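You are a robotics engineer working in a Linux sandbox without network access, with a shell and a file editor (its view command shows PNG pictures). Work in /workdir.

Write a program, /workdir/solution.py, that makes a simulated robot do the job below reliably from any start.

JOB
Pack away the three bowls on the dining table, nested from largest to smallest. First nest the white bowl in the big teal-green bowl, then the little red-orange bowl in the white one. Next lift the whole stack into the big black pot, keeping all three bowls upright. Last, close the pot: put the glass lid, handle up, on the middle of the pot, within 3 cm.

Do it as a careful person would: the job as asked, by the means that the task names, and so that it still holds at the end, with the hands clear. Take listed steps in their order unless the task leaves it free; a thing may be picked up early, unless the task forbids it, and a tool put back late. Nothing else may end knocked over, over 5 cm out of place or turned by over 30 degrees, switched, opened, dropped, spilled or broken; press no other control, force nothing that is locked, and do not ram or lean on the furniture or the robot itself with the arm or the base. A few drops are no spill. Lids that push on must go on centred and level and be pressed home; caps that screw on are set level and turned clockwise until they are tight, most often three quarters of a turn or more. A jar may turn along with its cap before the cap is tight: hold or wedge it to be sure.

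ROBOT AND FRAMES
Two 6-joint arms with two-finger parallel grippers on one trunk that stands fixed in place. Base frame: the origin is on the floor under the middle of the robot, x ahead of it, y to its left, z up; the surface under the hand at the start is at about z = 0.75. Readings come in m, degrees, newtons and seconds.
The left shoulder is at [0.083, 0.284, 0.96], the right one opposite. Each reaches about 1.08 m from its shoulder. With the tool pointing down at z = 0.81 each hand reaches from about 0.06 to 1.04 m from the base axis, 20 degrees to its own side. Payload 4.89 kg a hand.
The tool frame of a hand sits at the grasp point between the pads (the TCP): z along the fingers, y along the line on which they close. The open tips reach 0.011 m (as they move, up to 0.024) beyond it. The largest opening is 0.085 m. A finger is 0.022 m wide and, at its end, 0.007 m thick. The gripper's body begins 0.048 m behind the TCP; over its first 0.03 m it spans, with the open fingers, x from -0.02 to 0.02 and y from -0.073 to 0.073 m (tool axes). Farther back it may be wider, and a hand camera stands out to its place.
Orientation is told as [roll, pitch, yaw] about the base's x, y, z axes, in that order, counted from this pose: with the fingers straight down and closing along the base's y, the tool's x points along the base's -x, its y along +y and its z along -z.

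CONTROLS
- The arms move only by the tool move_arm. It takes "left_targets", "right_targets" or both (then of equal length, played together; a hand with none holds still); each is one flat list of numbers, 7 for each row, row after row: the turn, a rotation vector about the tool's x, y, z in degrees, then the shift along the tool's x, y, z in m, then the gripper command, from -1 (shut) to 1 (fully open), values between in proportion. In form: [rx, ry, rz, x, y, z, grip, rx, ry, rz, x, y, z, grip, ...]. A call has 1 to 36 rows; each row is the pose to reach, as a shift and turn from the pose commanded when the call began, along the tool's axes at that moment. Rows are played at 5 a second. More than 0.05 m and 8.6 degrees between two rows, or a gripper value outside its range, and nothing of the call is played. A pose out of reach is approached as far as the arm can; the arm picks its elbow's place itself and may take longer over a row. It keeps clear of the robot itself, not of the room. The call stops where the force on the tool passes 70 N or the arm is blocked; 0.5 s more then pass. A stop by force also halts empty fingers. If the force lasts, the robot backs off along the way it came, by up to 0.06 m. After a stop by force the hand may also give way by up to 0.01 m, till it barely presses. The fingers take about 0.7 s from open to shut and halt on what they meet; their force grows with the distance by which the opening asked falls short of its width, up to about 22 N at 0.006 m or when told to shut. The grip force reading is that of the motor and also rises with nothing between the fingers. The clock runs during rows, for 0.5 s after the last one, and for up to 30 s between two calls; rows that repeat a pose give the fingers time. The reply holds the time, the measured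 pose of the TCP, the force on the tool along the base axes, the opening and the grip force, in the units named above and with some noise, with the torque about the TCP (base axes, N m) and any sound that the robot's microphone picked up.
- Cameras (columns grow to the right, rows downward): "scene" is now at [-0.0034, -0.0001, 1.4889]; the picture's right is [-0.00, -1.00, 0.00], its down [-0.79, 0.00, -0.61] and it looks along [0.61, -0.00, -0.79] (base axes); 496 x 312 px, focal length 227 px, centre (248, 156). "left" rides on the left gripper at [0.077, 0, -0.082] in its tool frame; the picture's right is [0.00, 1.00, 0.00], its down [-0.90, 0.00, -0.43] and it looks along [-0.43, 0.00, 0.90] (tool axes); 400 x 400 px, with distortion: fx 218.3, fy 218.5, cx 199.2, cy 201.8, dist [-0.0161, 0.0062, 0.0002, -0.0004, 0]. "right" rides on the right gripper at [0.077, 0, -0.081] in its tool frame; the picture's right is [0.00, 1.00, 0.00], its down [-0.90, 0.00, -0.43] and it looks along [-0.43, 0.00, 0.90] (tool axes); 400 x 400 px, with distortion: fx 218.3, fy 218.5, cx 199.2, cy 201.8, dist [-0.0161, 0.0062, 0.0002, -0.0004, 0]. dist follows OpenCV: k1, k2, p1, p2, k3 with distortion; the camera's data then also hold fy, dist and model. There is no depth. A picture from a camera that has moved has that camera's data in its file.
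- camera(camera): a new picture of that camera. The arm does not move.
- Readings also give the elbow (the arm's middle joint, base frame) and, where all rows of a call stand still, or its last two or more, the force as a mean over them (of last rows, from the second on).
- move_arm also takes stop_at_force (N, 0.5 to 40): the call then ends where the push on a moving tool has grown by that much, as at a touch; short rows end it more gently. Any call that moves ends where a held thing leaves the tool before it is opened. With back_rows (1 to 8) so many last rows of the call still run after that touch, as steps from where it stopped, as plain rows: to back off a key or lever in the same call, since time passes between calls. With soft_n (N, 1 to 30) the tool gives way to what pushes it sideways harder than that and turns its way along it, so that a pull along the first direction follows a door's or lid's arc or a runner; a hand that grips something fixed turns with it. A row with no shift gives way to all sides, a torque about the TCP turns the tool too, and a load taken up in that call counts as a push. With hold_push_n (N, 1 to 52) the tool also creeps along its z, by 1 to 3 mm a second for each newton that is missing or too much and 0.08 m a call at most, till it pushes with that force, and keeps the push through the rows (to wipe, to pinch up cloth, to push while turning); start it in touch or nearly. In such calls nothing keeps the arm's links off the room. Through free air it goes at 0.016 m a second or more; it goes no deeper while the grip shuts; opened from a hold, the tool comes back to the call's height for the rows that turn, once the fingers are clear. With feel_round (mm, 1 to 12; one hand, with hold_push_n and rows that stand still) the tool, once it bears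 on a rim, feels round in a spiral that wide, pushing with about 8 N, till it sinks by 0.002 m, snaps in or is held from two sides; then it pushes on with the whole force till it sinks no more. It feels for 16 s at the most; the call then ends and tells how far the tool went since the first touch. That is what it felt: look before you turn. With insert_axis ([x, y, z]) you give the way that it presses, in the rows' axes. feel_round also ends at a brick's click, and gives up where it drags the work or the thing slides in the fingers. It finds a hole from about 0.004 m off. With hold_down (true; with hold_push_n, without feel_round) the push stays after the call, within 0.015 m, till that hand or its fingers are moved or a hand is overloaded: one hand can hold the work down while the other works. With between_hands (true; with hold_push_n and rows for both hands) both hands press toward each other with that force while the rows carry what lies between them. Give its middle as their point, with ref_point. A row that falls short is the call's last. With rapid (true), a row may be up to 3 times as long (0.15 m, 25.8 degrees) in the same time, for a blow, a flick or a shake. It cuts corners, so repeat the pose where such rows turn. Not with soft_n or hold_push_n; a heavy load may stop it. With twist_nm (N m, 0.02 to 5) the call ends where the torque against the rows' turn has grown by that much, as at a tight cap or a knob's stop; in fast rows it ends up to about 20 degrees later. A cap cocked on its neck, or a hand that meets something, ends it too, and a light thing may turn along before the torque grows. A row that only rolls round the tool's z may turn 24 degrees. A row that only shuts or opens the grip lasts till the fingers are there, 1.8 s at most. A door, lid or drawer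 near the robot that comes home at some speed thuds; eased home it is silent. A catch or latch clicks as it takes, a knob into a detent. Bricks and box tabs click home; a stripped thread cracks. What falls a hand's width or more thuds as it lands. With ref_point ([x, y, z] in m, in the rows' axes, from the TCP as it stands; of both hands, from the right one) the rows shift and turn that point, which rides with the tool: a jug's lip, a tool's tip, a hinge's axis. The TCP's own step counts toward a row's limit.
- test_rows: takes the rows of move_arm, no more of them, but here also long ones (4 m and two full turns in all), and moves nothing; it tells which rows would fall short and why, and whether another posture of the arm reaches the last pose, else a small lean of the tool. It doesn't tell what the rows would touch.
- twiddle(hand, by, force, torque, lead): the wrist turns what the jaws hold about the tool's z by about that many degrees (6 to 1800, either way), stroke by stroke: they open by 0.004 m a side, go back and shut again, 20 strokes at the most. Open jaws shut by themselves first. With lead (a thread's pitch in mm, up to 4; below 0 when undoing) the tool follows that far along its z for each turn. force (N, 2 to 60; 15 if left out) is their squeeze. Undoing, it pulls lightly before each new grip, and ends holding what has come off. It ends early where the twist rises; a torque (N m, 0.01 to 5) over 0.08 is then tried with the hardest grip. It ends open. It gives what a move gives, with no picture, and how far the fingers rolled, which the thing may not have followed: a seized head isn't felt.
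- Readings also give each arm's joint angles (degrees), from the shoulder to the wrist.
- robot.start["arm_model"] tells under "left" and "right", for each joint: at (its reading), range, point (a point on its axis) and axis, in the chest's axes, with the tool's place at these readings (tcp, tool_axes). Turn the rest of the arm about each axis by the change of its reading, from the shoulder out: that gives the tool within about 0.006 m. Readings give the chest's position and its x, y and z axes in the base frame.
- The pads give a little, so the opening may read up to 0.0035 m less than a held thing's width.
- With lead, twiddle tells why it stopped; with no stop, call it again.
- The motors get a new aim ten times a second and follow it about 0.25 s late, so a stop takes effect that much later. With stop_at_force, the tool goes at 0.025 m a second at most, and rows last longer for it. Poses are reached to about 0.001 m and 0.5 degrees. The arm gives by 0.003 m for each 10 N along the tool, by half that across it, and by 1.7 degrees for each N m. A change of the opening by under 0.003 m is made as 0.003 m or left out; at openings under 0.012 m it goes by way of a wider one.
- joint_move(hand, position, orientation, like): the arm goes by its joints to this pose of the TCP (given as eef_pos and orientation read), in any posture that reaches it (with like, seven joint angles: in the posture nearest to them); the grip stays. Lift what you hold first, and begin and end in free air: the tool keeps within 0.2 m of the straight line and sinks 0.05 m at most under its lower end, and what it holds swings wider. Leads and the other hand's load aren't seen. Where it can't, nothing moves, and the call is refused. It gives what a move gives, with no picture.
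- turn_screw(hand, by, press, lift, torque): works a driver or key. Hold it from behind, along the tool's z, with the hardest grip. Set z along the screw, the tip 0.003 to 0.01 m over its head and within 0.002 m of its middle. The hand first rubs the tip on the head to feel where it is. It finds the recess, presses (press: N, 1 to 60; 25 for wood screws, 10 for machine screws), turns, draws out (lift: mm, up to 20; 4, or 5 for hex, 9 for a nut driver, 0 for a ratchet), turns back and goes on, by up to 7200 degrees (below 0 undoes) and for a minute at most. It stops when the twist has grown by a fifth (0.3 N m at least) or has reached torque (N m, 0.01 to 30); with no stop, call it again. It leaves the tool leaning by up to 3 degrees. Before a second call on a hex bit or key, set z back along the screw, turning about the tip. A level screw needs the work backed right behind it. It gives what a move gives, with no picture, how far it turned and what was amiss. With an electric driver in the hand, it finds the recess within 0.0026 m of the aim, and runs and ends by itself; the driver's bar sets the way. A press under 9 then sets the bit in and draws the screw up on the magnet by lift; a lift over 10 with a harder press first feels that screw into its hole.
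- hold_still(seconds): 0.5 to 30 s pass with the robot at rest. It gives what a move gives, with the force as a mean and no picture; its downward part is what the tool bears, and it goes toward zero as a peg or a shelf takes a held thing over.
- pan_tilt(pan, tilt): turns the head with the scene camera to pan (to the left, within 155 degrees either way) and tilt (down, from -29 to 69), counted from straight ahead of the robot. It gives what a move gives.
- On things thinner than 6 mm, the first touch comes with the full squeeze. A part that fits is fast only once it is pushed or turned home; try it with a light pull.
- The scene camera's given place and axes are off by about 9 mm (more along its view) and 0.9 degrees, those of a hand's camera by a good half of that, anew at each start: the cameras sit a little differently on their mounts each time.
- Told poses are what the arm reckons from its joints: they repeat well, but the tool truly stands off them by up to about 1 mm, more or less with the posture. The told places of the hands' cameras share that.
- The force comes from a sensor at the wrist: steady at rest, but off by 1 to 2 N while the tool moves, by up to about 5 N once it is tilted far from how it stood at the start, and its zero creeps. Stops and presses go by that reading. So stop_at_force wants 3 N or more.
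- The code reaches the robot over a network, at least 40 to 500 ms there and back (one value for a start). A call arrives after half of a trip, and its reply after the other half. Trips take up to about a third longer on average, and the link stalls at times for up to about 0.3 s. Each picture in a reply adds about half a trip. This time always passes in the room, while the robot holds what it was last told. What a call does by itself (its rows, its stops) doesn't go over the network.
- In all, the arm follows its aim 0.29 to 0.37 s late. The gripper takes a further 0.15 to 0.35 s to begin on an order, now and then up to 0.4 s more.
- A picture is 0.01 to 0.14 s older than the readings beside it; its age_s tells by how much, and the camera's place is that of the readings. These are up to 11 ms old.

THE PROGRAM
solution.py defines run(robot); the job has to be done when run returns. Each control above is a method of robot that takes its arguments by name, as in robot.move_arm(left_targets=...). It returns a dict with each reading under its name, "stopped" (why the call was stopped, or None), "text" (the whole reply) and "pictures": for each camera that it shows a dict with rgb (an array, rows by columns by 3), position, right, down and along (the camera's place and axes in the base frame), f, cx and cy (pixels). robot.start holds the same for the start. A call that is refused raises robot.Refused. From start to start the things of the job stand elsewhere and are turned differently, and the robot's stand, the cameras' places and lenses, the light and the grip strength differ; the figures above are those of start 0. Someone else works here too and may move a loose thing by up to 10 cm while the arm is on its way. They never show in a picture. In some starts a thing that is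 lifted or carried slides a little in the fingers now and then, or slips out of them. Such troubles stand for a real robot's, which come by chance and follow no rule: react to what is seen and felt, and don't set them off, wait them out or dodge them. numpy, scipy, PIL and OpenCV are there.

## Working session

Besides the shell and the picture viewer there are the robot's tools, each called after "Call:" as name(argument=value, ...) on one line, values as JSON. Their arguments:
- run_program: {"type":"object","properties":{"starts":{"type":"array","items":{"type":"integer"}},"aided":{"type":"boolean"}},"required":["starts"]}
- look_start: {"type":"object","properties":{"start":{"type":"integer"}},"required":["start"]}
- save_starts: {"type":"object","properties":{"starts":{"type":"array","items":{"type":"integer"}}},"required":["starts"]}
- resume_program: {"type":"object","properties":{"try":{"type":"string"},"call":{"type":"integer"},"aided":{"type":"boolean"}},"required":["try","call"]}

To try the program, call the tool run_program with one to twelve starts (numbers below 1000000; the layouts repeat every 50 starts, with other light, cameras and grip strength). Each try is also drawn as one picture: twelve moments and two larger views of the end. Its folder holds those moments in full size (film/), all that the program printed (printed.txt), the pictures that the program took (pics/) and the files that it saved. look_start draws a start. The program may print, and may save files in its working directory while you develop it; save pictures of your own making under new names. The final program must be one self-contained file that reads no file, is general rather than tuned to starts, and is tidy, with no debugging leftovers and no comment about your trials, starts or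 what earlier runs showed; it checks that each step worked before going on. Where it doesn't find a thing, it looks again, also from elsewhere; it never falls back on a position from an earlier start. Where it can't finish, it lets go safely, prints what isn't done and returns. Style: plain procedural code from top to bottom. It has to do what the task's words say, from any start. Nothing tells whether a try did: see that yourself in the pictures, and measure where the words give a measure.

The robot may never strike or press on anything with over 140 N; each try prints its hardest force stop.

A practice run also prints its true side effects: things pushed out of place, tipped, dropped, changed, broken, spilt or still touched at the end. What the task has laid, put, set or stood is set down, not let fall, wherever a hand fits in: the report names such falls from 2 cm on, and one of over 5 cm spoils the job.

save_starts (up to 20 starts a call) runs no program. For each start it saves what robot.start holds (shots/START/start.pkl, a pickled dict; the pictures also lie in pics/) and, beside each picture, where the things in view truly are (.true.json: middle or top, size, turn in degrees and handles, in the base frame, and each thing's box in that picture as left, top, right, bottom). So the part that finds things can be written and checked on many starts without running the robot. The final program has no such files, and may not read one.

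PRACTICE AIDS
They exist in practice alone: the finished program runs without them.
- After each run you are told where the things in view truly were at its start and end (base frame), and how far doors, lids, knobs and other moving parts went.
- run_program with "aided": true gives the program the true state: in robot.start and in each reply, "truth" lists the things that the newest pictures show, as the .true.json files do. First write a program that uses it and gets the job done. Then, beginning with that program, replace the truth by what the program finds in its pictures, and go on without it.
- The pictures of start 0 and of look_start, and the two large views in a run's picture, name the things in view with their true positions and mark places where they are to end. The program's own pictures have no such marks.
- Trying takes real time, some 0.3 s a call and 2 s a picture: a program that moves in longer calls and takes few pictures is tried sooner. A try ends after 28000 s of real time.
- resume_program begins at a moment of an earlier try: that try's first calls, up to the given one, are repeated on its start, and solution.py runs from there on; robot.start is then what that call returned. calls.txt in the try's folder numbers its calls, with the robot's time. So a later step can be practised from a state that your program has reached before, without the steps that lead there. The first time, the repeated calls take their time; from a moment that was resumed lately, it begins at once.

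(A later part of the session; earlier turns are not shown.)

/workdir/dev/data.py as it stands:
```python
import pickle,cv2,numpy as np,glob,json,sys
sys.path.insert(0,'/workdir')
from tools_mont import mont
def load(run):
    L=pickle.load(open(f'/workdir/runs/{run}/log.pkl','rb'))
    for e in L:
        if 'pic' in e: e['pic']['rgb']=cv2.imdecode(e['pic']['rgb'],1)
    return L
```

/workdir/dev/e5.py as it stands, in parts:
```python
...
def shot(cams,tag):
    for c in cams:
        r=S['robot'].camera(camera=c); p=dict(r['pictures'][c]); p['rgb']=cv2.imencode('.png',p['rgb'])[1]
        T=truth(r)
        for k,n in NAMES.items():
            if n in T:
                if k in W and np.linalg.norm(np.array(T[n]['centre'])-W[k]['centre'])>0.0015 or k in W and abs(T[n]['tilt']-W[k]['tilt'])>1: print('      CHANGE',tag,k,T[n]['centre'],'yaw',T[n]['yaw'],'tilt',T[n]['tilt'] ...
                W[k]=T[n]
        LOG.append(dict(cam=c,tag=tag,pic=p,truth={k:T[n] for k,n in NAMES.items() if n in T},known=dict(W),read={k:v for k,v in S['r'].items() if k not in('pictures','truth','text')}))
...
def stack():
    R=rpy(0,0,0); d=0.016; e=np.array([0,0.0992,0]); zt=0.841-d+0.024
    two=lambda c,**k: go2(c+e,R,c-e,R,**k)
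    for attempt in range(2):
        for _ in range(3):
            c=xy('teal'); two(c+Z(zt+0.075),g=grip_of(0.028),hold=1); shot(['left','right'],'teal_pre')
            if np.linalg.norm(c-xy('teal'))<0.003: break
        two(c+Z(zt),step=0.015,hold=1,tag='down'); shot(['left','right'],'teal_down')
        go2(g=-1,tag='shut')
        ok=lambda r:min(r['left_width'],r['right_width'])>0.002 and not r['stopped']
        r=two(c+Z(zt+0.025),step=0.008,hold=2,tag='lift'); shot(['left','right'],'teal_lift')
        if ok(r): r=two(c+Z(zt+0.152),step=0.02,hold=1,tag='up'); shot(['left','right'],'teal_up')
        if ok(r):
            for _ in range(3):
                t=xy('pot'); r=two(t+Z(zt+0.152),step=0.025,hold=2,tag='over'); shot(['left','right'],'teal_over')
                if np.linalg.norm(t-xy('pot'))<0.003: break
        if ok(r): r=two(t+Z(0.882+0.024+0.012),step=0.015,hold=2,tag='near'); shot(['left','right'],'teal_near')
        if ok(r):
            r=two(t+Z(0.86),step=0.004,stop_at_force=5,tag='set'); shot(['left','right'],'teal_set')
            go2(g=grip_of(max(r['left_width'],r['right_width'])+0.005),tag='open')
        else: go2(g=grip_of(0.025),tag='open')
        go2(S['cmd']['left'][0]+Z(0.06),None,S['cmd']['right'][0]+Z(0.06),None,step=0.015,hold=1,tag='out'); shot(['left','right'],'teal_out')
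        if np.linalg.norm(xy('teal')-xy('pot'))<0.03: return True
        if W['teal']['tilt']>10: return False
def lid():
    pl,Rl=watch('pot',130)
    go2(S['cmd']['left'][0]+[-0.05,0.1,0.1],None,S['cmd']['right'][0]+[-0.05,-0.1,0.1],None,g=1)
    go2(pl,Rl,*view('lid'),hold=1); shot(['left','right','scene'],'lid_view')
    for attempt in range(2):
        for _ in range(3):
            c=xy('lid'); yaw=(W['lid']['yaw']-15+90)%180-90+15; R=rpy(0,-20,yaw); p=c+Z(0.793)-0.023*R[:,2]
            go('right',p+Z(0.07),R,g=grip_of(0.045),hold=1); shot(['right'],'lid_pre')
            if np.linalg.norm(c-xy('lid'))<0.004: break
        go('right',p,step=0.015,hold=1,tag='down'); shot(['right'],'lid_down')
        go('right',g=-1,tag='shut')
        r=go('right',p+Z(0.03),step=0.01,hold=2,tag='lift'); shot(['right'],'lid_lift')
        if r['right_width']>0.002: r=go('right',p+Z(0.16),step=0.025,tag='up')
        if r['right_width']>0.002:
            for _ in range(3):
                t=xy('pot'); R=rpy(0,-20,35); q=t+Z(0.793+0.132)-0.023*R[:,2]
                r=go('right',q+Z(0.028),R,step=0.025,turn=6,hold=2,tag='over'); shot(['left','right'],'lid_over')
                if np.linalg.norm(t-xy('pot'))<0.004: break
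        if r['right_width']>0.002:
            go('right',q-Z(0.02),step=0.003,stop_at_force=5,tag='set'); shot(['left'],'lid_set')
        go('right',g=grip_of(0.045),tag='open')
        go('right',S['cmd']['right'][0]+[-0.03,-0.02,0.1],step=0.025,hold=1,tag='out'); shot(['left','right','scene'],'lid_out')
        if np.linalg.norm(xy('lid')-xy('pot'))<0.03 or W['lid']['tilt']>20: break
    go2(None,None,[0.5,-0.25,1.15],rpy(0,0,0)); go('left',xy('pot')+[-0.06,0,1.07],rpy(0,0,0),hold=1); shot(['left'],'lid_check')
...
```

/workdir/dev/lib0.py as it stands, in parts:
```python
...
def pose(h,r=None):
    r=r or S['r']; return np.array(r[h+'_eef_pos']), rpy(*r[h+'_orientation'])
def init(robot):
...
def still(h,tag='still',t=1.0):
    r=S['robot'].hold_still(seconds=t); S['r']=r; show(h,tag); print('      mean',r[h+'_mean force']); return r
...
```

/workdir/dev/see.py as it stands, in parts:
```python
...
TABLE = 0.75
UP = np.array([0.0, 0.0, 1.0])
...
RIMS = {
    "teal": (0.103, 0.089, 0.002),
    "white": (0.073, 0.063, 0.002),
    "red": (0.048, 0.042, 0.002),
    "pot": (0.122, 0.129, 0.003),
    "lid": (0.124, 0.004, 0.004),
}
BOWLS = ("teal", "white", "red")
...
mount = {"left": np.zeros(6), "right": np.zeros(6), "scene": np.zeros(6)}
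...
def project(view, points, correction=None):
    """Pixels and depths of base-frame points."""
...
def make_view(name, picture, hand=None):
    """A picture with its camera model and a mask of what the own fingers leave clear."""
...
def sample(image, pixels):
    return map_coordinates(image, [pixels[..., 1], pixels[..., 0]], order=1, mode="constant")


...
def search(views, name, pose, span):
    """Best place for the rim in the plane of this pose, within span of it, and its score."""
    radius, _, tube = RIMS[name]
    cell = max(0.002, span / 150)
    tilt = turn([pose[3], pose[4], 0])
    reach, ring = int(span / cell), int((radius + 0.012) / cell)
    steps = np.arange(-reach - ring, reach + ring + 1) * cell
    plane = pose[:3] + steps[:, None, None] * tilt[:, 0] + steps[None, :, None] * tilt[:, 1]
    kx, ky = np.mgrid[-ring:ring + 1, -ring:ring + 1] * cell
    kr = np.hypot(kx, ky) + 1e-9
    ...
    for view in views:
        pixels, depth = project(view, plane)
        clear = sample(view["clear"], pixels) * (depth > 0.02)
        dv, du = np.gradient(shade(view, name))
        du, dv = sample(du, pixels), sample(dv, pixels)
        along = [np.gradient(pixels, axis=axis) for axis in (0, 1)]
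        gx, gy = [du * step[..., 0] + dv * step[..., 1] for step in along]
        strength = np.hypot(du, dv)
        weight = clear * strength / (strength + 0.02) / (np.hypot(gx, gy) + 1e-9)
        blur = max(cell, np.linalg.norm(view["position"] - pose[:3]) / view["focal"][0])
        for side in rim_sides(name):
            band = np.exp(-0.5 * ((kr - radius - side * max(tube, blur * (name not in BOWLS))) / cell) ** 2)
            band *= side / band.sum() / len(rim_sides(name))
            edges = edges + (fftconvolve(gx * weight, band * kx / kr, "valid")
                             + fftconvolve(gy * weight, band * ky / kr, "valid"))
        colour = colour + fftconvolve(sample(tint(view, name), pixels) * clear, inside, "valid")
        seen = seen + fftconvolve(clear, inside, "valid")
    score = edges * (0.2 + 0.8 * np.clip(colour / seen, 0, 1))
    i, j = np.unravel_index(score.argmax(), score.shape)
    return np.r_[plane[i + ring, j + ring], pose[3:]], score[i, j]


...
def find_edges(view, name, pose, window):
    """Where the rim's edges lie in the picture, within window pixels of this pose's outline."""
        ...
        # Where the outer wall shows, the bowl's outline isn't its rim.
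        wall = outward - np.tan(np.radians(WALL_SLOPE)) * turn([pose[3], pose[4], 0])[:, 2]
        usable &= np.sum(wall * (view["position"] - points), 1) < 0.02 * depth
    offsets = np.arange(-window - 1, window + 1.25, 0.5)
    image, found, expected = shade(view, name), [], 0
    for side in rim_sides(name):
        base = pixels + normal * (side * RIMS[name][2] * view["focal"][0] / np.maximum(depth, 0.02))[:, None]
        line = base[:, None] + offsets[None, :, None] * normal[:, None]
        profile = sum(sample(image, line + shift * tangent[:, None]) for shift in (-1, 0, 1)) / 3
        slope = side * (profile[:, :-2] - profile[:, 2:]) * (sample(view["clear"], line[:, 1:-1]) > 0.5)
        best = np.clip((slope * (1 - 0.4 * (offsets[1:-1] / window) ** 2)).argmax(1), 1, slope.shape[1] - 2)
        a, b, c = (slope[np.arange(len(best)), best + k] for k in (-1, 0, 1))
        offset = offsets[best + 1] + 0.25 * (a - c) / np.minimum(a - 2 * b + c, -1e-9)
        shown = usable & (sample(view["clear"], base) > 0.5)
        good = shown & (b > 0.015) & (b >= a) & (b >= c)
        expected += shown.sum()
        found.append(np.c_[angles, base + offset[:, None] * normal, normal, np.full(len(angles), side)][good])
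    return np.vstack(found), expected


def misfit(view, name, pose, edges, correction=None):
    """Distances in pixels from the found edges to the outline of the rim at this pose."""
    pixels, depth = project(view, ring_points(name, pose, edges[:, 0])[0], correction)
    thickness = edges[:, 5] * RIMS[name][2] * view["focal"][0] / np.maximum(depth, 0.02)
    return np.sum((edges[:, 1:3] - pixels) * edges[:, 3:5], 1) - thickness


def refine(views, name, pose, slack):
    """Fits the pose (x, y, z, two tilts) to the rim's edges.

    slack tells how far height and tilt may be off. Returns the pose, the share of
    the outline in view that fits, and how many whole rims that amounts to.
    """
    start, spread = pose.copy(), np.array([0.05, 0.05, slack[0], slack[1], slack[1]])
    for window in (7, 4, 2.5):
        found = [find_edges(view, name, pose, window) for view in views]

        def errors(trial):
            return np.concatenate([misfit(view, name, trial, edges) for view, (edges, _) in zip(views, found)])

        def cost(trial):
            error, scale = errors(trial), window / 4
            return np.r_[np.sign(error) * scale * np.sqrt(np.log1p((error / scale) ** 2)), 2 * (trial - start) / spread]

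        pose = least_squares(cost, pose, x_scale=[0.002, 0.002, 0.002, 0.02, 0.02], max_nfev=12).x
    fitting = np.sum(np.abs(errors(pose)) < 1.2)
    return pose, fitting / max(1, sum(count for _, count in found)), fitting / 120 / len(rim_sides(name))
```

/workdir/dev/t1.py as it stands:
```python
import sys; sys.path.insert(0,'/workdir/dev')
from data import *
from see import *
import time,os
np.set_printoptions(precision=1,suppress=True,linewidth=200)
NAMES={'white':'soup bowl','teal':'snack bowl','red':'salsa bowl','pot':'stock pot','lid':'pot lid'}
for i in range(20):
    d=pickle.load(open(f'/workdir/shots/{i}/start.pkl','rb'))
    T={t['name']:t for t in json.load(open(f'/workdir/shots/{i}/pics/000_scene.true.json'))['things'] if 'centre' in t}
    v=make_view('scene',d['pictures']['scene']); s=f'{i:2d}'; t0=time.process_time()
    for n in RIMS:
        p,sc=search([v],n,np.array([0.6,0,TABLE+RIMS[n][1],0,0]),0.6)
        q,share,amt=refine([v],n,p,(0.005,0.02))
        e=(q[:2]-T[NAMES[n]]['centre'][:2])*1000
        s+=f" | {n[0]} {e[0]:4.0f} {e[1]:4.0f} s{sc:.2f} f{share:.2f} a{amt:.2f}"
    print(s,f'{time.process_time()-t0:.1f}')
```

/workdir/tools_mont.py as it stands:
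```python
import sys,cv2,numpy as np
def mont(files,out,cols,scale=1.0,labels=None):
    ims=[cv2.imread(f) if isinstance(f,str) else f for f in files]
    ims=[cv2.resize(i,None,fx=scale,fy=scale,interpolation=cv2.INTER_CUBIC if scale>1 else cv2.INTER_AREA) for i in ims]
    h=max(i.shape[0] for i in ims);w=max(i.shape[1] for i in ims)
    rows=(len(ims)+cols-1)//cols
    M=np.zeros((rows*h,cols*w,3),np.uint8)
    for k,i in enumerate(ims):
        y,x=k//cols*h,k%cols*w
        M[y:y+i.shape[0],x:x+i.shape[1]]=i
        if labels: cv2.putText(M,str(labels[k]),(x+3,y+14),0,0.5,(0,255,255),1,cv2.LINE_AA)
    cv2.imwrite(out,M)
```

View /workdir/v/a.png

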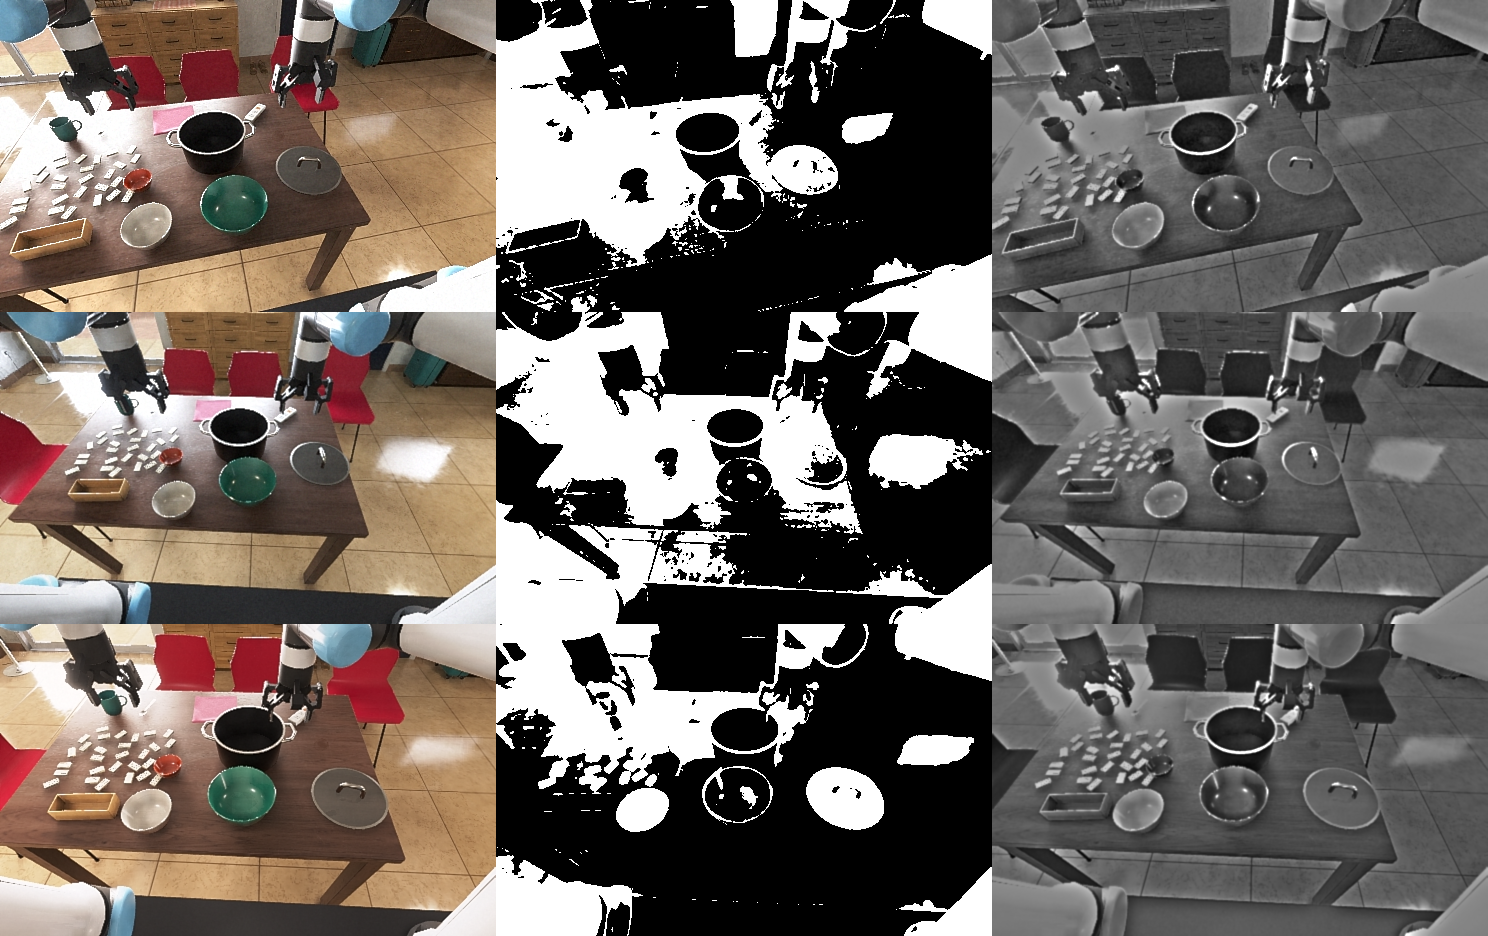

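```bash
cd /workdir; python3 - <<'E'
s=open('dev/see.py').read()
s=s.replace('''    """Best place for the rim in the plane of this pose, within span of it, and its score."""''','''    """Likely places of the rim in the plane of this pose, each with its share of fitting colour."""''')
s=s.replace('''    score = edges * (0.2 + 0.8 * np.clip(colour / seen, 0, 1))
    i, j = np.unravel_index(score.argmax(), score.shape)
    return np.r_[plane[i + ring, j + ring], pose[3:]], score[i, j]
''','''    colour = np.clip(colour / seen, 0, 1)
    score = edges * (0.2 + 0.8 * colour)
    best, apart, places = score.max(), int(0.02 / cell), []
    while len(places) < 4 and score.max() > max(0.02, 0.4 * best):
        i, j = np.unravel_index(score.argmax(), score.shape)
        places.append((np.r_[plane[i + ring, j + ring], pose[3:]], colour[i, j]))
        score[max(0, i - apart):i + apart + 1, max(0, j - apart):j + apart + 1] = 0
    return places
''')
s=s.replace('''        profile = sum(sample(image, line + shift * tangent[:, None]) for shift in (-1, 0, 1)) / 3
''','''        strips = [sample(image, line + shift * tangent[:, None]) for shift in (-1, 0, 1)]
        profile = sum(strips) / 3
''')
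s=s.replace('''        good = shown & (b > 0.015) & (b >= a) & (b >= c)
''','''        sideways = np.abs(strips[2] - strips[0])[np.arange(len(best)), best + 1] / 2
        good = shown & (b > 0.015) & (b >= a) & (b >= c) & (sideways < 0.4 * b)
''')
s+='''

def best_fit(views, name, pose, span, slack):
    fits = []
    for place, colour in search(views, name, pose, span):
        fit, share, amount = refine(views, name, place, slack)
        fits.append((share * min(amount, 0.5) * (0.3 + 0.7 * colour), fit, share, amount, colour))
    return sorted(fits, key=lambda f: -f[0])
'''
open('dev/see.py','w').write(s)
s=open('dev/t1.py').read()
s=s.replace('''        p,sc=search([v],n,np.array([0.6,0,TABLE+RIMS[n][1],0,0]),0.6)
        q,share,amt=refine([v],n,p,(0.005,0.02))
''','''        F=best_fit([v],n,np.array([0.6,0,TABLE+RIMS[n][1],0,0]),0.6,(0.01,0.02)); sc,q,share,amt,col=F[0]; s2=F[1][0] if len(F)>1 else 0
''').replace('s{sc:.2f} f{share:.2f} a{amt:.2f}','{sc:.2f}/{s2:.2f} f{share:.2f} c{col:.1f}')
open('dev/t1.py','w').write(s)
E
python3 dev/t1.py
cat > dev/t3.py <<'E'
# joint fit of rim models and mounts against truth
import sys; sys.path.insert(0,'/workdir/dev')
from data import *
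import see
from see import *
np.set_printoptions(precision=2,suppress=True,linewidth=200)
DOWN=np.diag([-1.,1,-1])
def view_of(e):
    c=e['cam']; r=e['read']
    hand=None if c=='scene' else (np.array(r[c+'_eef_pos']),Rotation.from_euler('xyz',r[c+'_orientation'],degrees=True).as_matrix()@DOWN,r[c+'_width'])
    return make_view(c,e['pic'],hand)
def true_pose(e,n):
    t=e['known'][n]; return np.array([*t['centre'][:2],max(t['foot_top_z'][0],0.75)+RIMS[n][1],0,0])
USE={'cal0':{'left':['white','teal'],'right':['lid']},'cal1':{'left':['white'],'right':['lid']},'cal2':{'left':['white'],'right':['lid']},'watch':{'right':['teal']},
 'white_view':{'left':['white']},'white_pre':{'left':['white']},'white_down':{'left':['white']},'white_over':{'left':['teal']},'white_check':{'left':['teal','white'],'right':['teal']},'red_view':{'left':['red']},'red_pre':{'left':['red']},
 'red_check':{'left':['teal','white','red']},'teal_pre':{'left':['teal','white','red'],'right':['teal','white','red']},'teal_down':{'left':['teal'],'right':['teal']},'teal_over':{'left':['pot'],'right':['pot']},'teal_near':{'left':['pot'],'right':['pot']},
 'teal_out':{'left':['pot','teal'],'right':['pot','teal']},'lid_view':{'left':['pot'],'right':['lid']},'lid_pre':{'right':['lid']}}
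if __name__=='__main__':
  runs=sys.argv[1:]; obs=[]; M={}
  for ri,run in enumerate(runs):
    L=load(run)
    for c in ('left','right'):
        mount[c][:]=0; O=[]
        for e in L:
            if e['cam']==c:
                for n in USE.get(e['tag'],{}).get(c,[]): O.append([view_of(e),n,true_pose(e,n),None,e['tag']])
        for o in O:
            F=best_fit([o[0]],o[1],o[2],0.02,(0.004,0.02)); o[3]=find_edges(o[0],o[1],F[0][1] if F else o[2],2.5)[0]
        for it in range(2):
            mount[c][:]=least_squares(lambda m:np.concatenate([misfit(v,n,p,ed,m) for v,n,p,ed,_ in O]),mount[c],loss='cauchy',f_scale=1.0,x_scale=0.003).x
            for o in O: o[3]=find_edges(o[0],o[1],o[2],3)[0]
        M[run,c]=mount[c].copy(); obs+=[(run,c,*o) for o in O]
  keys=list(M); names=list(RIMS); R0=dict(RIMS)
  def res(x):
    for i,n in enumerate(names): RIMS[n]=(R0[n][0]+x[3*i],R0[n][1]+x[3*i+1],R0[n][2]+(x[3*i+2] if n not in BOWLS else 0))
    out=[]
    for run,c,v,n,p,ed,_ in obs:
        k=15+6*keys.index((run,c)); out.append(misfit(v,n,p+[0,0,x[3*names.index(n)+1],0,0],ed,x[k:k+6]))
    return out
  x=np.r_[np.zeros(15),np.concatenate([M[k] for k in keys])]
  x=least_squares(lambda x:np.r_[np.concatenate(res(x)),x[:15]/0.002],x,loss='cauchy',f_scale=0.7,x_scale=0.003,max_nfev=20).x
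  out=res(x); print({n:np.round(RIMS[n],4).tolist() for n in names})
  for i,k in enumerate(keys): m=x[15+6*i:21+6*i]; print(k,m[:3]*1000,np.degrees(m[3:]))
  pickle.dump({k:x[15+6*i:21+6*i] for i,k in enumerate(keys)},open('/workdir/dev/mounts.pkl','wb'))
  for n in names:
    r=np.concatenate([o for o,b in zip(out,obs) if b[3]==n]); print(n,len(r),'median abs',np.median(np.abs(r)).round(2),'in 1.2:',np.mean(np.abs(r)<1.2).round(2))
E
time python3 dev/t3.py 006_start1 006_start4 006_start10 006_start14
```

```text
 0 | t   -8   10 0.42/0.00 f0.84 c1.0 | w   -9    7 0.47/0.10 f0.94 c1.0 | r  -15    4 0.37/0.35 f0.89 c0.8 | p  -28    7 0.45/0.00 f0.92 c1.0 | l  -14   13 0.47/0.00 f0.95 c1.0 0.5
 1 | t   10    8 0.41/0.41 f0.83 c1.0 | w   13   17 0.44/0.09 f0.88 c1.0 | r   22   17 0.44/0.39 f0.96 c0.9 | p   -9    6 0.39/0.38 f0.80 c1.0 | l   -2    9 0.49/0.00 f0.98 c1.0 0.6
 2 | t   -1   12 0.45/0.00 f0.91 c1.0 | w    0   12 0.48/0.11 f0.95 c1.0 | r   -4    9 0.40/0.33 f0.92 c0.8 | p  -20   10 0.46/0.00 f0.93 c1.0 | l   -6   17 0.43/0.00 f0.87 c1.0 0.4
 3 | t   -4   -5 0.39/0.00 f0.78 c1.0 | w  595 -245 0.13/0.12 f0.49 c1.0 | r    2   -0 0.43/0.00 f0.90 c0.9 | p  -26   -4 0.44/0.40 f0.89 c1.0 | l  -10   -4 0.38/0.04 f0.76 c1.0 0.6
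 4 | t  -19    1 0.42/0.00 f0.85 c1.0 | w  -17   -3 0.49/0.08 f0.99 c1.0 | r  -26   -6 0.32/0.29 f0.79 c0.7 | p  -34   -3 0.43/0.00 f0.89 c1.0 | l  -25    4 0.45/0.00 f0.89 c1.0 0.5
 5 | t  -10   13 0.46/0.00 f0.93 c1.0 | w  -16   11 0.49/0.13 f0.99 c1.0 | r  -21   16 0.27/0.26 f0.77 c0.6 | p  -20   18 0.29/0.00 f0.61 c1.0 | l   -8   21 0.45/0.00 f0.90 c1.0 0.5
 6 | t    4   -3 0.42/0.00 f0.86 c1.0 | w    0   -7 0.43/0.09 f0.86 c1.0 | r   -5   -8 0.33/0.31 f0.85 c0.7 | p   -8   -2 0.39/0.00 f0.79 c1.0 | l    4    0 0.48/0.00 f0.95 c1.0 0.4
 7 | t   11    4 0.44/0.00 f0.87 c1.0 | w   10    1 0.49/0.08 f0.99 c1.0 | r    6   -2 0.40/0.00 f0.89 c0.8 | p   -8    2 0.48/0.00 f0.97 c1.0 | l    6    7 0.41/0.00 f0.82 c1.0 0.4
 8 | t   -2   21 0.44/0.00 f0.89 c1.0 | w   -6   19 0.49/0.14 f0.98 c1.0 | r   -7   22 0.42/0.34 f0.91 c0.9 | p  -19   23 0.45/0.00 f0.91 c1.0 | l   -4   26 0.50/0.00 f1.00 c1.0 0.5
 9 | t   -1   -1 0.46/0.00 f0.92 c1.0 | w   -6   -2 0.49/0.07 f0.98 c1.0 | r  -11   -3 0.41/0.00 f0.93 c0.8 | p  -22    1 0.46/0.03 f0.92 c1.0 | l   -5    2 0.50/0.00 f0.99 c1.0 0.4
10 | t    8   -7 0.38/0.38 f0.82 c0.9 | w  637 -230 0.11/0.10 f0.43 c1.0 | r   18   -1 0.38/0.34 f0.90 c0.8 | p   -7  -11 0.32/0.28 f0.65 c1.0 | l   -5  -10 0.47/0.00 f0.95 c1.0 0.6
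11 | t   -9    3 0.46/0.00 f0.94 c1.0 | w  -12    2 0.45/0.08 f0.90 c1.0 | r  -11    6 0.38/0.00 f0.85 c0.9 | p  -32    2 0.42/0.02 f0.85 c1.0 | l  -13    7 0.49/0.00 f0.98 c1.0 0.5
12 | t  -16   16 0.42/0.00 f0.88 c1.0 | w  -20   11 0.49/0.08 f0.98 c1.0 | r  -34    7 0.38/0.00 f0.85 c0.8 | p  -38   14 0.44/0.00 f0.91 c1.0 | l  -19   23 0.49/0.03 f0.98 c1.0 0.5
13 | t   12   -1 0.43/0.00 f0.87 c1.0 | w   13    0 0.49/0.10 f0.99 c1.0 | r   18    1 0.42/0.34 f0.89 c0.9 | p  -12   -4 0.47/0.45 f0.94 c1.0 | l    3    2 0.45/0.00 f0.90 c1.0 0.6
14 | t   17  -19 0.45/0.42 f0.90 c1.0 | w   17  -18 0.48/0.13 f0.96 c1.0 | r   16  -24 0.43/0.37 f1.00 c0.8 | p    2  -21 0.42/0.36 f0.85 c1.0 | l   12  -22 0.47/0.00 f0.95 c1.0 0.6
15 | t   16   -5 0.40/0.00 f0.80 c1.0 | w   20   -1 0.43/0.12 f0.86 c1.0 | r   27   -1 0.36/0.24 f0.81 c0.8 | p    4   -6 0.34/0.31 f0.69 c1.0 | l    8   -3 0.45/0.00 f0.91 c1.0 0.6
16 | t   -9   -2 0.44/0.00 f0.89 c1.0 | w   -8   -2 0.48/0.09 f0.95 c1.0 | r   -5   -1 0.42/0.34 f0.92 c0.9 | p  -28   -4 0.46/0.43 f0.93 c1.0 | l  -15    1 0.48/0.00 f0.96 c1.0 0.5
17 | t   -8   -1 0.42/0.00 f0.84 c1.0 | w   -2    1 0.46/0.07 f0.93 c1.0 | r    2    1 0.41/0.00 f0.88 c0.9 | p  -22   -6 0.47/0.42 f0.94 c1.0 | l  -15    2 0.49/0.00 f0.99 c1.0 0.6
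18 | t   10    1 0.44/0.00 f0.88 c1.0 | w   11    6 0.49/0.08 f0.99 c1.0 | r   19    7 0.41/0.00 f0.86 c0.9 | p  -14   -2 0.42/0.42 f0.86 c1.0 | l   -6    2 0.47/0.06 f0.95 c1.0 0.6
19 | t   22  -10 0.41/0.40 f0.82 c1.0 | w   26   -8 0.50/0.10 f1.00 c1.0 | r   32  -11 0.36/0.30 f0.88 c0.7 | p    8  -16 0.37/0.31 f0.74 c1.0 | l    8   -9 0.48/0.00 f0.97 c1.0 0.5
{'teal': [0.1032, 0.0892, 0.002], 'white': [0.0732, 0.0632, 0.002], 'red': [0.0479, 0.0415, 0.002], 'pot': [0.123, 0.128, 0.0034], 'lid': [0.1255, 0.0034, 0.0037]}
('006_start1', 'left') [ 2.59 -0.17  1.8 ] [-0.1  -0.16  0.68]
('006_start1', 'right') [-4.11 -1.69  1.64] [-0.45  0.42  0.88]
('006_start4', 'left') [ 0.84  2.97 -8.36] [0.18 0.06 0.44]
('006_start4', 'right') [-4.8   0.21 -0.95] [0.39 0.21 0.12]
('006_start10', 'left') [-4.7   2.73  8.14] [-0.6   0.27 -0.33]
('006_start10', 'right') [ 7.26 -6.48  8.03] [-0.47 -0.54  0.1 ]
('006_start14', 'left') [ 1.27 -0.52  3.86] [-0.26 -0.41 -0.59]
('006_start14', 'right') [-2.07 -2.75 -4.76] [-0.09 -0.18  0.75]
teal 2085 median abs 0.3 in 1.2: 0.95
white 3668 median abs 0.24 in 1.2: 0.99
red 1321 median abs 0.34 in 1.2: 0.92
pot 906 median abs 0.73 in 1.2: 0.69
lid 4287 median abs 0.41 in 1.2: 0.9
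real	0m21.660s
user	0m24.099s
sys	0m0.901s
```

```bash
cd /workdir; python3 - <<'E'
s=open('dev/see.py').read()
s=s.replace('''"teal": (0.103, 0.089, 0.002),
    "white": (0.073, 0.063, 0.002),
    "red": (0.048, 0.042, 0.002),
    "pot": (0.122, 0.129, 0.003),
    "lid": (0.124, 0.004, 0.004),''','''"teal": (0.1032, 0.0892, 0.002),
    "white": (0.0732, 0.0632, 0.002),
    "red": (0.048, 0.0415, 0.002),
    "pot": (0.123, 0.128, 0.0034),
    "lid": (0.1255, 0.0034, 0.0037),''')
s=s.replace("weight = clear * strength / (strength + 0.02) /","weight = clear * strength ** 2 / (strength ** 2 + 0.04 ** 2) /")
s=s.replace("int(0.02 / cell), []","int(0.6 * radius / cell), []")
s=s[:s.index('def best_fit')]
s+='''def best_fit(views, name, pose, span, slack):
    fits = []
    for rise in (0,) if slack[0] < 0.004 else (-slack[0], 0, slack[0]):
        for place, colour in search(views, name, pose + [0, 0, rise, 0, 0], span):
            fit, share, amount = refine(views, name, place, pose, slack)
            fits.append((share * min(amount, 0.5) * (0.3 + 0.7 * colour), fit, share, amount, colour))
    return sorted(fits, key=lambda f: -f[0])


def fit_mount(views, name, poses):
    """Finds how a hand's camera truly sits from several views of one rim that stood still."""
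    hand = views[0]["name"]
    edges = [find_edges(view, name, pose, 2.5)[0] for view, pose in zip(views, poses)]
    middle = np.mean(poses, 0)
    spread = np.r_[[0.004] * 3, [0.008] * 3]

    def errors(trial):
        pose = np.r_[trial[6:], TABLE + RIMS[name][1], 0, 0]
        return np.concatenate([misfit(view, name, pose, found, trial[:6]) for view, found in zip(views, edges)])

    trial = np.r_[mount[hand], middle[:2]]
    for loss in ("linear", "cauchy"):
        trial = least_squares(lambda x: np.r_[errors(x), x[:6] / spread], trial, x_scale=0.003, loss=loss, f_scale=1.5).x
    return trial[:6], np.median(np.abs(errors(trial)))


def handle_heading(views, pose):
    """Direction in degrees of the lid's handle, and how clearly it shows."""
    reach = np.r_[[-0.037] * 4, np.linspace(-0.03, 0.03, 15), [0.037] * 4]
    height = np.r_[np.linspace(0.028, 0.046, 4), [0.056] * 15, np.linspace(0.046, 0.028, 4)]
    headings = np.arange(0, 180, 1.5)
    ways = np.c_[np.cos(np.radians(headings)), np.sin(np.radians(headings)), 0 * headings]
    points = pose[:3] + ways[:, None] * reach[:, None] + height[:, None] * UP
    score = 0
    for view in views:
        pixels, depth = project(view, points)
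        normal = np.gradient(pixels, axis=1)[..., ::-1] * [1, -1]
        normal /= np.linalg.norm(normal, axis=2, keepdims=True) + 1e-9
        slopes = [np.gradient(view["rgb"][..., k] / view["light"]) for k in (0, 2)]
        for side in (-1, 1):
            contrast = []
            for half in (0.006, 0.0075, 0.009):
                edge = pixels + normal * (side * half * view["focal"][0] / depth)[..., None]
                across = sum(np.abs(sample(du, edge) * normal[..., 0] + sample(dv, edge) * normal[..., 1]) for dv, du in slopes)
                contrast.append(across * sample(view["clear"], edge))
            contrast = np.max(contrast, 0)
            score = score + np.mean(contrast / (contrast + 0.08), 1) / 2 / len(views)
    return headings[score.argmax()], score
'''
s=s.replace('def refine(views, name, pose, slack):','def refine(views, name, pose, expected, slack):').replace("start, spread = pose.copy(), np.array","start, spread = np.r_[pose[:2], expected[2:]], np.array")
open('dev/see.py','w').write(s)
E
sed -i 's/s2=F\[1\]\[0\] if len(F)>1 else 0/s2=max([f[0] for f in F if np.linalg.norm(f[1][:2]-q[:2])>0.03]+[0])/' dev/t1.py
python3 dev/t1.py | awk 'NR==4||NR==11||NR==19||NR==6||NR==2'
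cat > dev/t4.py <<'E'
import sys; sys.path.insert(0,'/workdir/dev')
from t3 import *
import time
MT=pickle.load(open('/workdir/dev/mounts.pkl','rb'))
CASES=[('white_view','white',['left']),('white_pre','white',['left']),('white_down','white',['left']),('white_over','teal',['left']),('white_over','teal',['right']),('white_over','teal',['left','right']),('white_check','white',['left']),('red_view','red',['left']),('red_pre','red',['left']),('red_down','red',['left']),('red_over','white',['left','right']),('red_over','teal',['left','right']),('red_check','red',['left']),('red_check','white',['left']),('red_check','teal',['left']),
('teal_pre','teal',['left','right']),('teal_down','teal',['left','right']),('teal_over','pot',['left','right']),('teal_near','pot',['left','right']),('teal_out','teal',['left','right']),('teal_out','pot',['left','right']),('lid_view','pot',['left']),('lid_view','lid',['right']),('lid_pre','lid',['right']),('lid_down','lid',['right']),('lid_over','pot',['left']),('lid_out','lid',['right']),('lid_out','lid',['left']),('lid_check','lid',['left'])]
rows={c[0]+' '+c[1]+' '+''.join(x[0] for x in c[2]):'' for c in CASES}
for run in sys.argv[1:]:
    L=load(run)
    for c,n in (('left','white'),('right','lid')):
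        mount[c][:]=0
        E=[e for e in L if e['cam']==c and e['tag'].startswith('cal')]; V=[view_of(e) for e in E]
        P=[best_fit([v],n,true_pose(e,n),0.06,(0.008,0.02))[0][1] for v,e in zip(V,E)]
        m,med=fit_mount(V,n,P); mount[c][:]=m; d=m-MT.get((run,c),0*m)
        print(run,c,'mount diff',d[:3]*1000,np.degrees(d[3:]),'med',round(med,2))
    s=''
    for e in L:
        if e['cam']=='right' and e['tag'] in('cal0','cal1','cal2','lid_view','lid_pre','lid_down'):
            h,sc=handle_heading([view_of(e)],true_pose(e,'lid')); far=np.abs((np.arange(0,180,1.5)-h+90)%180-90)>20
            s+=f" {(h-e['known']['lid']['yaw']+90)%180-90:.0f}({sc.max():.2f}/{sc[far].max():.2f})"
    print('  handle',s)
    for tag,n,cams in CASES:
        E=[[e for e in L if e['tag']==tag and e['cam']==c][-1] for c in cams]; V=[view_of(e) for e in E]; tp=true_pose(E[-1],n)
        F=best_fit(V,n,tp+[0.011,-0.023,0,0,0],0.13,(0.001,0.005))
        k=tag+' '+n+' '+''.join(x[0] for x in cams)
        if not F: rows[k]+=' | none'+' '*32; continue
        sc,q,share,amt,col=F[0]; e=(q-tp)*1000; s2=max([f[0] for f in F if np.linalg.norm(f[1][:2]-q[:2])>0.01]+[0])
        rows[k]+=f" |{e[0]:5.1f}{e[1]:5.1f} {sc:.2f}/{s2:.2f} f{share:.2f} a{amt:.2f} c{col:.1f}"
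for k,v in rows.items(): print(f'{k:20s}',v)
E
time python3 dev/t4.py 006_start1 006_start4 006_start10 006_start14
```

```text
 1 | t    9    8 0.43/0.00 f0.87 c1.0 | w   13   17 0.46/0.12 f0.92 c1.0 | r   23   18 0.45/0.02 f0.94 c0.9 | p   -8    6 0.44/0.05 f0.90 c1.0 | l    3    7 0.49/0.00 f0.97 c1.0 1.5
 3 | t   -5   -5 0.42/0.00 f0.84 c1.0 | w   -6   -2 0.47/0.14 f0.94 c1.0 | r    3   -0 0.43/0.00 f0.90 c0.9 | p  -23   -4 0.46/0.04 f0.92 c1.0 | l   -5   -7 0.38/0.05 f0.77 c1.0 1.7
 5 | t  -10   13 0.43/0.00 f0.87 c1.0 | w  -16   11 0.49/0.13 f0.99 c1.0 | r  -20   17 0.26/0.00 f0.75 c0.7 | p  -19   18 0.34/0.00 f0.70 c0.9 | l   -3   19 0.45/0.00 f0.90 c1.0 1.3
10 | t    7   -7 0.40/0.00 f0.80 c1.0 | w   10   -2 0.47/0.14 f0.95 c1.0 | r   19   -1 0.38/0.00 f0.90 c0.8 | p   -6  -12 0.35/0.04 f0.73 c1.0 | l    2  -12 0.47/0.02 f0.95 c1.0 1.4
18 | t   10    1 0.44/0.00 f0.89 c1.0 | w   10    6 0.50/0.08 f1.00 c1.0 | r   19    7 0.42/0.00 f0.88 c1.0 | p  -11   -2 0.43/0.02 f0.88 c1.0 | l   -0   -1 0.48/0.16 f0.96 c1.0 1.5
006_start1 left mount diff [-2.09  1.73  0.24] [ 0.43  0.49 -0.54] med 0.12
006_start1 right mount diff [0.77 0.98 0.6 ] [ 0.1  -0.01 -0.68] med 0.28
  handle  0(0.68/0.46) 0(0.68/0.47) 2(0.71/0.49) 0(0.72/0.44) 2(0.70/0.45) -6(0.50/0.42) 0(0.70/0.44) -3(0.67/0.53)
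006_start4 left mount diff [-2.64  0.44  0.33] [ 0.06  0.44 -0.23] med 0.1
006_start4 right mount diff [ 2.26 -0.67 -0.18] [-0.03 -0.26 -0.15] med 0.28
  handle  0(0.70/0.52) -2(0.78/0.52) 4(0.70/0.63) 2(0.74/0.60) 0(0.73/0.51) -2(0.67/0.49)
006_start10 left mount diff [0.16 3.12 0.62] [ 0.59 -0.12  0.47] med 0.18
006_start10 right mount diff [0.47 0.98 0.49] [ 0.24 -0.05 -0.37] med 0.31
  handle  -2(0.73/0.53) -6(0.67/0.59) 0(0.77/0.56) 2(0.76/0.56) -2(0.74/0.52) 2(0.64/0.46)
006_start14 left mount diff [-1.7   0.39  0.13] [0.2  0.35 0.57] med 0.11
006_start14 right mount diff [0.22 1.53 0.47] [ 0.21  0.2  -0.73] med 0.29
  handle  -2(0.74/0.51) -2(0.74/0.52) -0(0.75/0.55) -2(0.73/0.53) -2(0.74/0.51) -0(0.73/0.53) -2(0.74/0.50) -2(0.76/0.54)
white_view white l    |  0.1 -0.0 0.47/0.00 f0.95 a0.78 c1.0 |  0.5 -0.6 0.48/0.00 f0.96 a0.78 c1.0 |  1.0  0.1 0.42/0.00 f0.84 a0.68 c1.0 | -0.4  0.1 0.44/0.00 f0.89 a0.72 c1.0
white_pre white l     |  1.3 -0.2 0.46/0.00 f0.93 a0.62 c1.0 |  0.6 -1.2 0.47/0.00 f0.95 a0.57 c1.0 |  1.1  0.2 0.43/0.00 f0.86 a0.54 c1.0 | -0.6 -0.5 0.45/0.00 f0.89 a0.62 c1.0
white_down white l    |  1.4 -0.5 0.19/0.00 f0.84 a0.23 c1.0 |  1.0 -1.4 0.22/0.00 f0.82 a0.27 c1.0 |  2.3 -0.4 0.17/0.00 f0.83 a0.20 c1.0 | -0.8 -1.3 0.17/0.00 f0.79 a0.22 c1.0
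white_over teal l     |  1.0 -0.9 0.07/0.00 f0.37 a0.28 c0.5 |  1.0 -1.1 0.06/0.00 f0.37 a0.28 c0.5 |  0.7 -0.2 0.07/0.00 f0.38 a0.28 c0.5 |  0.1 -0.3 0.06/0.00 f0.36 a0.28 c0.4
white_over teal r     | -0.2  2.0 0.05/0.00 f0.34 a0.23 c0.5 | -0.2  3.4 0.08/0.00 f0.42 a0.29 c0.5 | -0.3  0.8 0.15/0.00 f0.55 a0.38 c0.6 |  0.2  3.7 0.04/0.00 f0.28 a0.19 c0.5
white_over teal lr    |  0.9 -0.9 0.07/0.00 f0.27 a0.39 c0.5 |  0.9 -1.1 0.08/0.00 f0.29 a0.42 c0.5 |  0.6 -0.2 0.15/0.00 f0.45 a0.64 c0.5 |  0.0 -0.4 0.11/0.00 f0.34 a0.50 c0.5
white_check white l   | -0.3  0.1 0.46/0.00 f0.92 a0.92 c1.0 |  0.7 -0.3 0.45/0.00 f0.91 a0.91 c1.0 |  0.5  0.1 0.46/0.00 f0.92 a0.92 c1.0 | -0.7  0.8 0.44/0.00 f0.88 a0.88 c1.0
red_view red l        |  0.2 -1.4 0.34/0.00 f0.71 a0.71 c1.0 |  0.3 -2.0 0.38/0.00 f0.81 a0.78 c0.9 |  0.8 -0.7 0.34/0.00 f0.72 a0.69 c0.9 | -0.5 -1.1 0.33/0.00 f0.70 a0.70 c0.9
red_pre red l         |  0.2 -1.8 0.13/0.00 f0.49 a0.31 c0.8 |  0.3 -2.9 0.20/0.00 f0.60 a0.39 c0.8 |  0.4 -1.2 0.11/0.00 f0.45 a0.28 c0.8 | -1.0 -1.4 0.05/0.00 f0.31 a0.21 c0.8
red_down red l        |  2.6 -3.3 0.08/0.00 f0.47 a0.23 c0.7 |  1.9 -3.9 0.06/0.00 f0.39 a0.18 c0.7 |  1.8 -2.4 0.05/0.00 f0.38 a0.17 c0.7 | -0.6 -2.1 0.05/0.00 f0.37 a0.17 c0.7
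red_over white lr     |  0.6  0.2 0.22/0.00 f0.56 a0.83 c0.7 |  0.8 -0.6 0.23/0.00 f0.59 a0.87 c0.7 |  0.5  0.4 0.21/0.00 f0.56 a0.82 c0.7 | -0.6  0.2 0.22/0.00 f0.57 a0.84 c0.7
red_over teal lr      |  0.7 -0.4 0.15/0.00 f0.56 a0.79 c0.4 |  0.6 -1.1 0.15/0.00 f0.53 a0.74 c0.4 |  0.4  0.1 0.16/0.00 f0.59 a0.82 c0.4 |  0.1 -0.1 0.13/0.00 f0.50 a0.71 c0.3
red_check red l       | -0.8 -0.5 0.38/0.00 f0.77 a0.77 c1.0 |  0.7 -1.0 0.41/0.00 f0.82 a0.82 c1.0 |  0.4 -0.3 0.38/0.00 f0.76 a0.76 c1.0 | -0.3  0.3 0.35/0.00 f0.71 a0.71 c1.0
red_check white l     | -0.4  0.1 0.35/0.00 f0.96 a0.96 c0.6 |  0.4 -0.2 0.33/0.00 f0.92 a0.92 c0.6 |  0.4  0.2 0.32/0.00 f0.87 a0.87 c0.6 | -0.8  1.0 0.32/0.00 f0.88 a0.88 c0.6
red_check teal l      | -0.6 -0.7 0.32/0.00 f0.77 a0.66 c0.7 | -0.1 -0.8 0.37/0.00 f0.90 a0.75 c0.7 | -0.0 -0.2 0.30/0.00 f0.75 a0.62 c0.7 | -0.8  0.6 0.32/0.00 f0.79 a0.68 c0.7
teal_pre teal lr      |  1.4 -0.9 0.15/0.00 f0.46 a0.43 c0.6 |  1.0 -1.3 0.17/0.00 f0.49 a0.48 c0.6 |  0.2 -0.4 0.24/0.00 f0.66 a0.62 c0.6 | -0.1  0.5 0.18/0.00 f0.53 a0.52 c0.5
teal_down teal lr     |  2.0 -1.0 0.06/0.00 f0.44 a0.28 c0.3 |  1.0 -1.5 0.04/0.00 f0.37 a0.23 c0.3 |  0.9 -0.4 0.05/0.00 f0.42 a0.24 c0.3 |  0.4  0.6 0.05/0.00 f0.41 a0.26 c0.2
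teal_over pot lr      | -5.1 -1.8 0.04/0.02 f0.26 a0.27 c0.4 | -5.1 -1.3 0.06/0.02 f0.30 a0.33 c0.4 | -5.9 -0.7 0.03/0.02 f0.20 a0.24 c0.4 | -5.7  1.2 0.06/0.03 f0.30 a0.33 c0.4
teal_near pot lr      | -5.3 -1.4 0.02/0.00 f0.28 a0.11 c0.7 | -5.5 -0.7 0.06/0.00 f0.41 a0.17 c0.7 | 19.8 17.7 0.02/0.00 f0.26 a0.13 c0.5 | -6.3  0.7 0.04/0.00 f0.34 a0.14 c0.7
teal_out teal lr      |  3.0  0.1 0.09/0.00 f0.37 a0.33 c0.6 |  2.0 -1.8 0.12/0.00 f0.43 a0.40 c0.5 |  0.7 -1.3 0.10/0.00 f0.37 a0.37 c0.6 |  0.8  2.0 0.10/0.00 f0.40 a0.38 c0.5
teal_out pot lr       | -5.4 -1.0 0.03/0.00 f0.27 a0.12 c0.7 | -5.4 -0.3 0.05/0.00 f0.35 a0.17 c0.7 | -6.4  0.4 0.02/0.00 f0.24 a0.11 c0.7 | -6.0  1.3 0.04/0.00 f0.31 a0.15 c0.7
lid_view pot l        | 11.1  2.7 0.09/0.00 f0.36 a0.36 c0.5 |  1.1  1.9 0.06/0.00 f0.28 a0.28 c0.6 | 13.5 -4.1 0.10/0.00 f0.36 a0.36 c0.6 |  9.3 -0.6 0.13/0.00 f0.42 a0.42 c0.6
lid_view lid r        |  0.9 -0.3 0.42/0.00 f0.85 a0.85 c1.0 | -0.9  0.6 0.46/0.00 f0.93 a0.93 c1.0 | -0.5 -0.6 0.45/0.00 f0.90 a0.90 c1.0 |  0.0  0.8 0.46/0.00 f0.93 a0.93 c1.0
lid_pre lid r         | -0.1  2.0 0.23/0.00 f0.55 a0.42 c1.0 | -0.8 -0.3 0.22/0.00 f0.53 a0.42 c1.0 |  1.5  0.3 0.24/0.00 f0.54 a0.44 c1.0 |  0.5  0.7 0.22/0.00 f0.52 a0.41 c1.0
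lid_down lid r        | -0.2  2.5 0.10/0.00 f0.47 a0.21 c1.0 | -0.9  2.5 0.07/0.00 f0.39 a0.18 c1.0 |  1.7  0.3 0.09/0.00 f0.44 a0.21 c1.0 | -0.1  3.3 0.12/0.00 f0.46 a0.26 c1.0
lid_over pot l        | 12.4-43.3 0.01/0.00 f0.21 a0.21 c0.0 |  0.2  1.3 0.03/0.01 f0.30 a0.30 c0.1 | -1.1  0.3 0.03/0.01 f0.28 a0.28 c0.1 | -3.2  1.2 0.03/0.01 f0.30 a0.30 c0.1
lid_out lid r         |  1.5  1.0 0.33/0.00 f0.65 a0.65 c1.0 |  0.2  0.9 0.28/0.00 f0.55 a0.55 c1.0 |  0.8  0.9 0.26/0.00 f0.53 a0.53 c1.0 |  0.0  1.1 0.33/0.00 f0.66 a0.66 c1.0
lid_out lid l         |  2.0  2.3 0.27/0.00 f0.53 a0.53 c1.0 | -0.6  3.2 0.21/0.00 f0.47 a0.45 c1.0 |  1.7 -0.2 0.31/0.00 f0.62 a0.62 c1.0 | -0.7  0.7 0.16/0.00 f0.40 a0.40 c1.0
lid_check lid l       | -0.0  0.8 0.37/0.00 f0.75 a0.73 c1.0 |  0.3 -0.7 0.42/0.00 f0.83 a0.76 c1.0 |  0.8 -0.1 0.42/0.00 f0.84 a0.82 c1.0 | -0.4  0.6 0.40/0.00 f0.80 a0.79 c1.0
real	0m14.298s
user	0m14.112s
sys	0m0.360s
```

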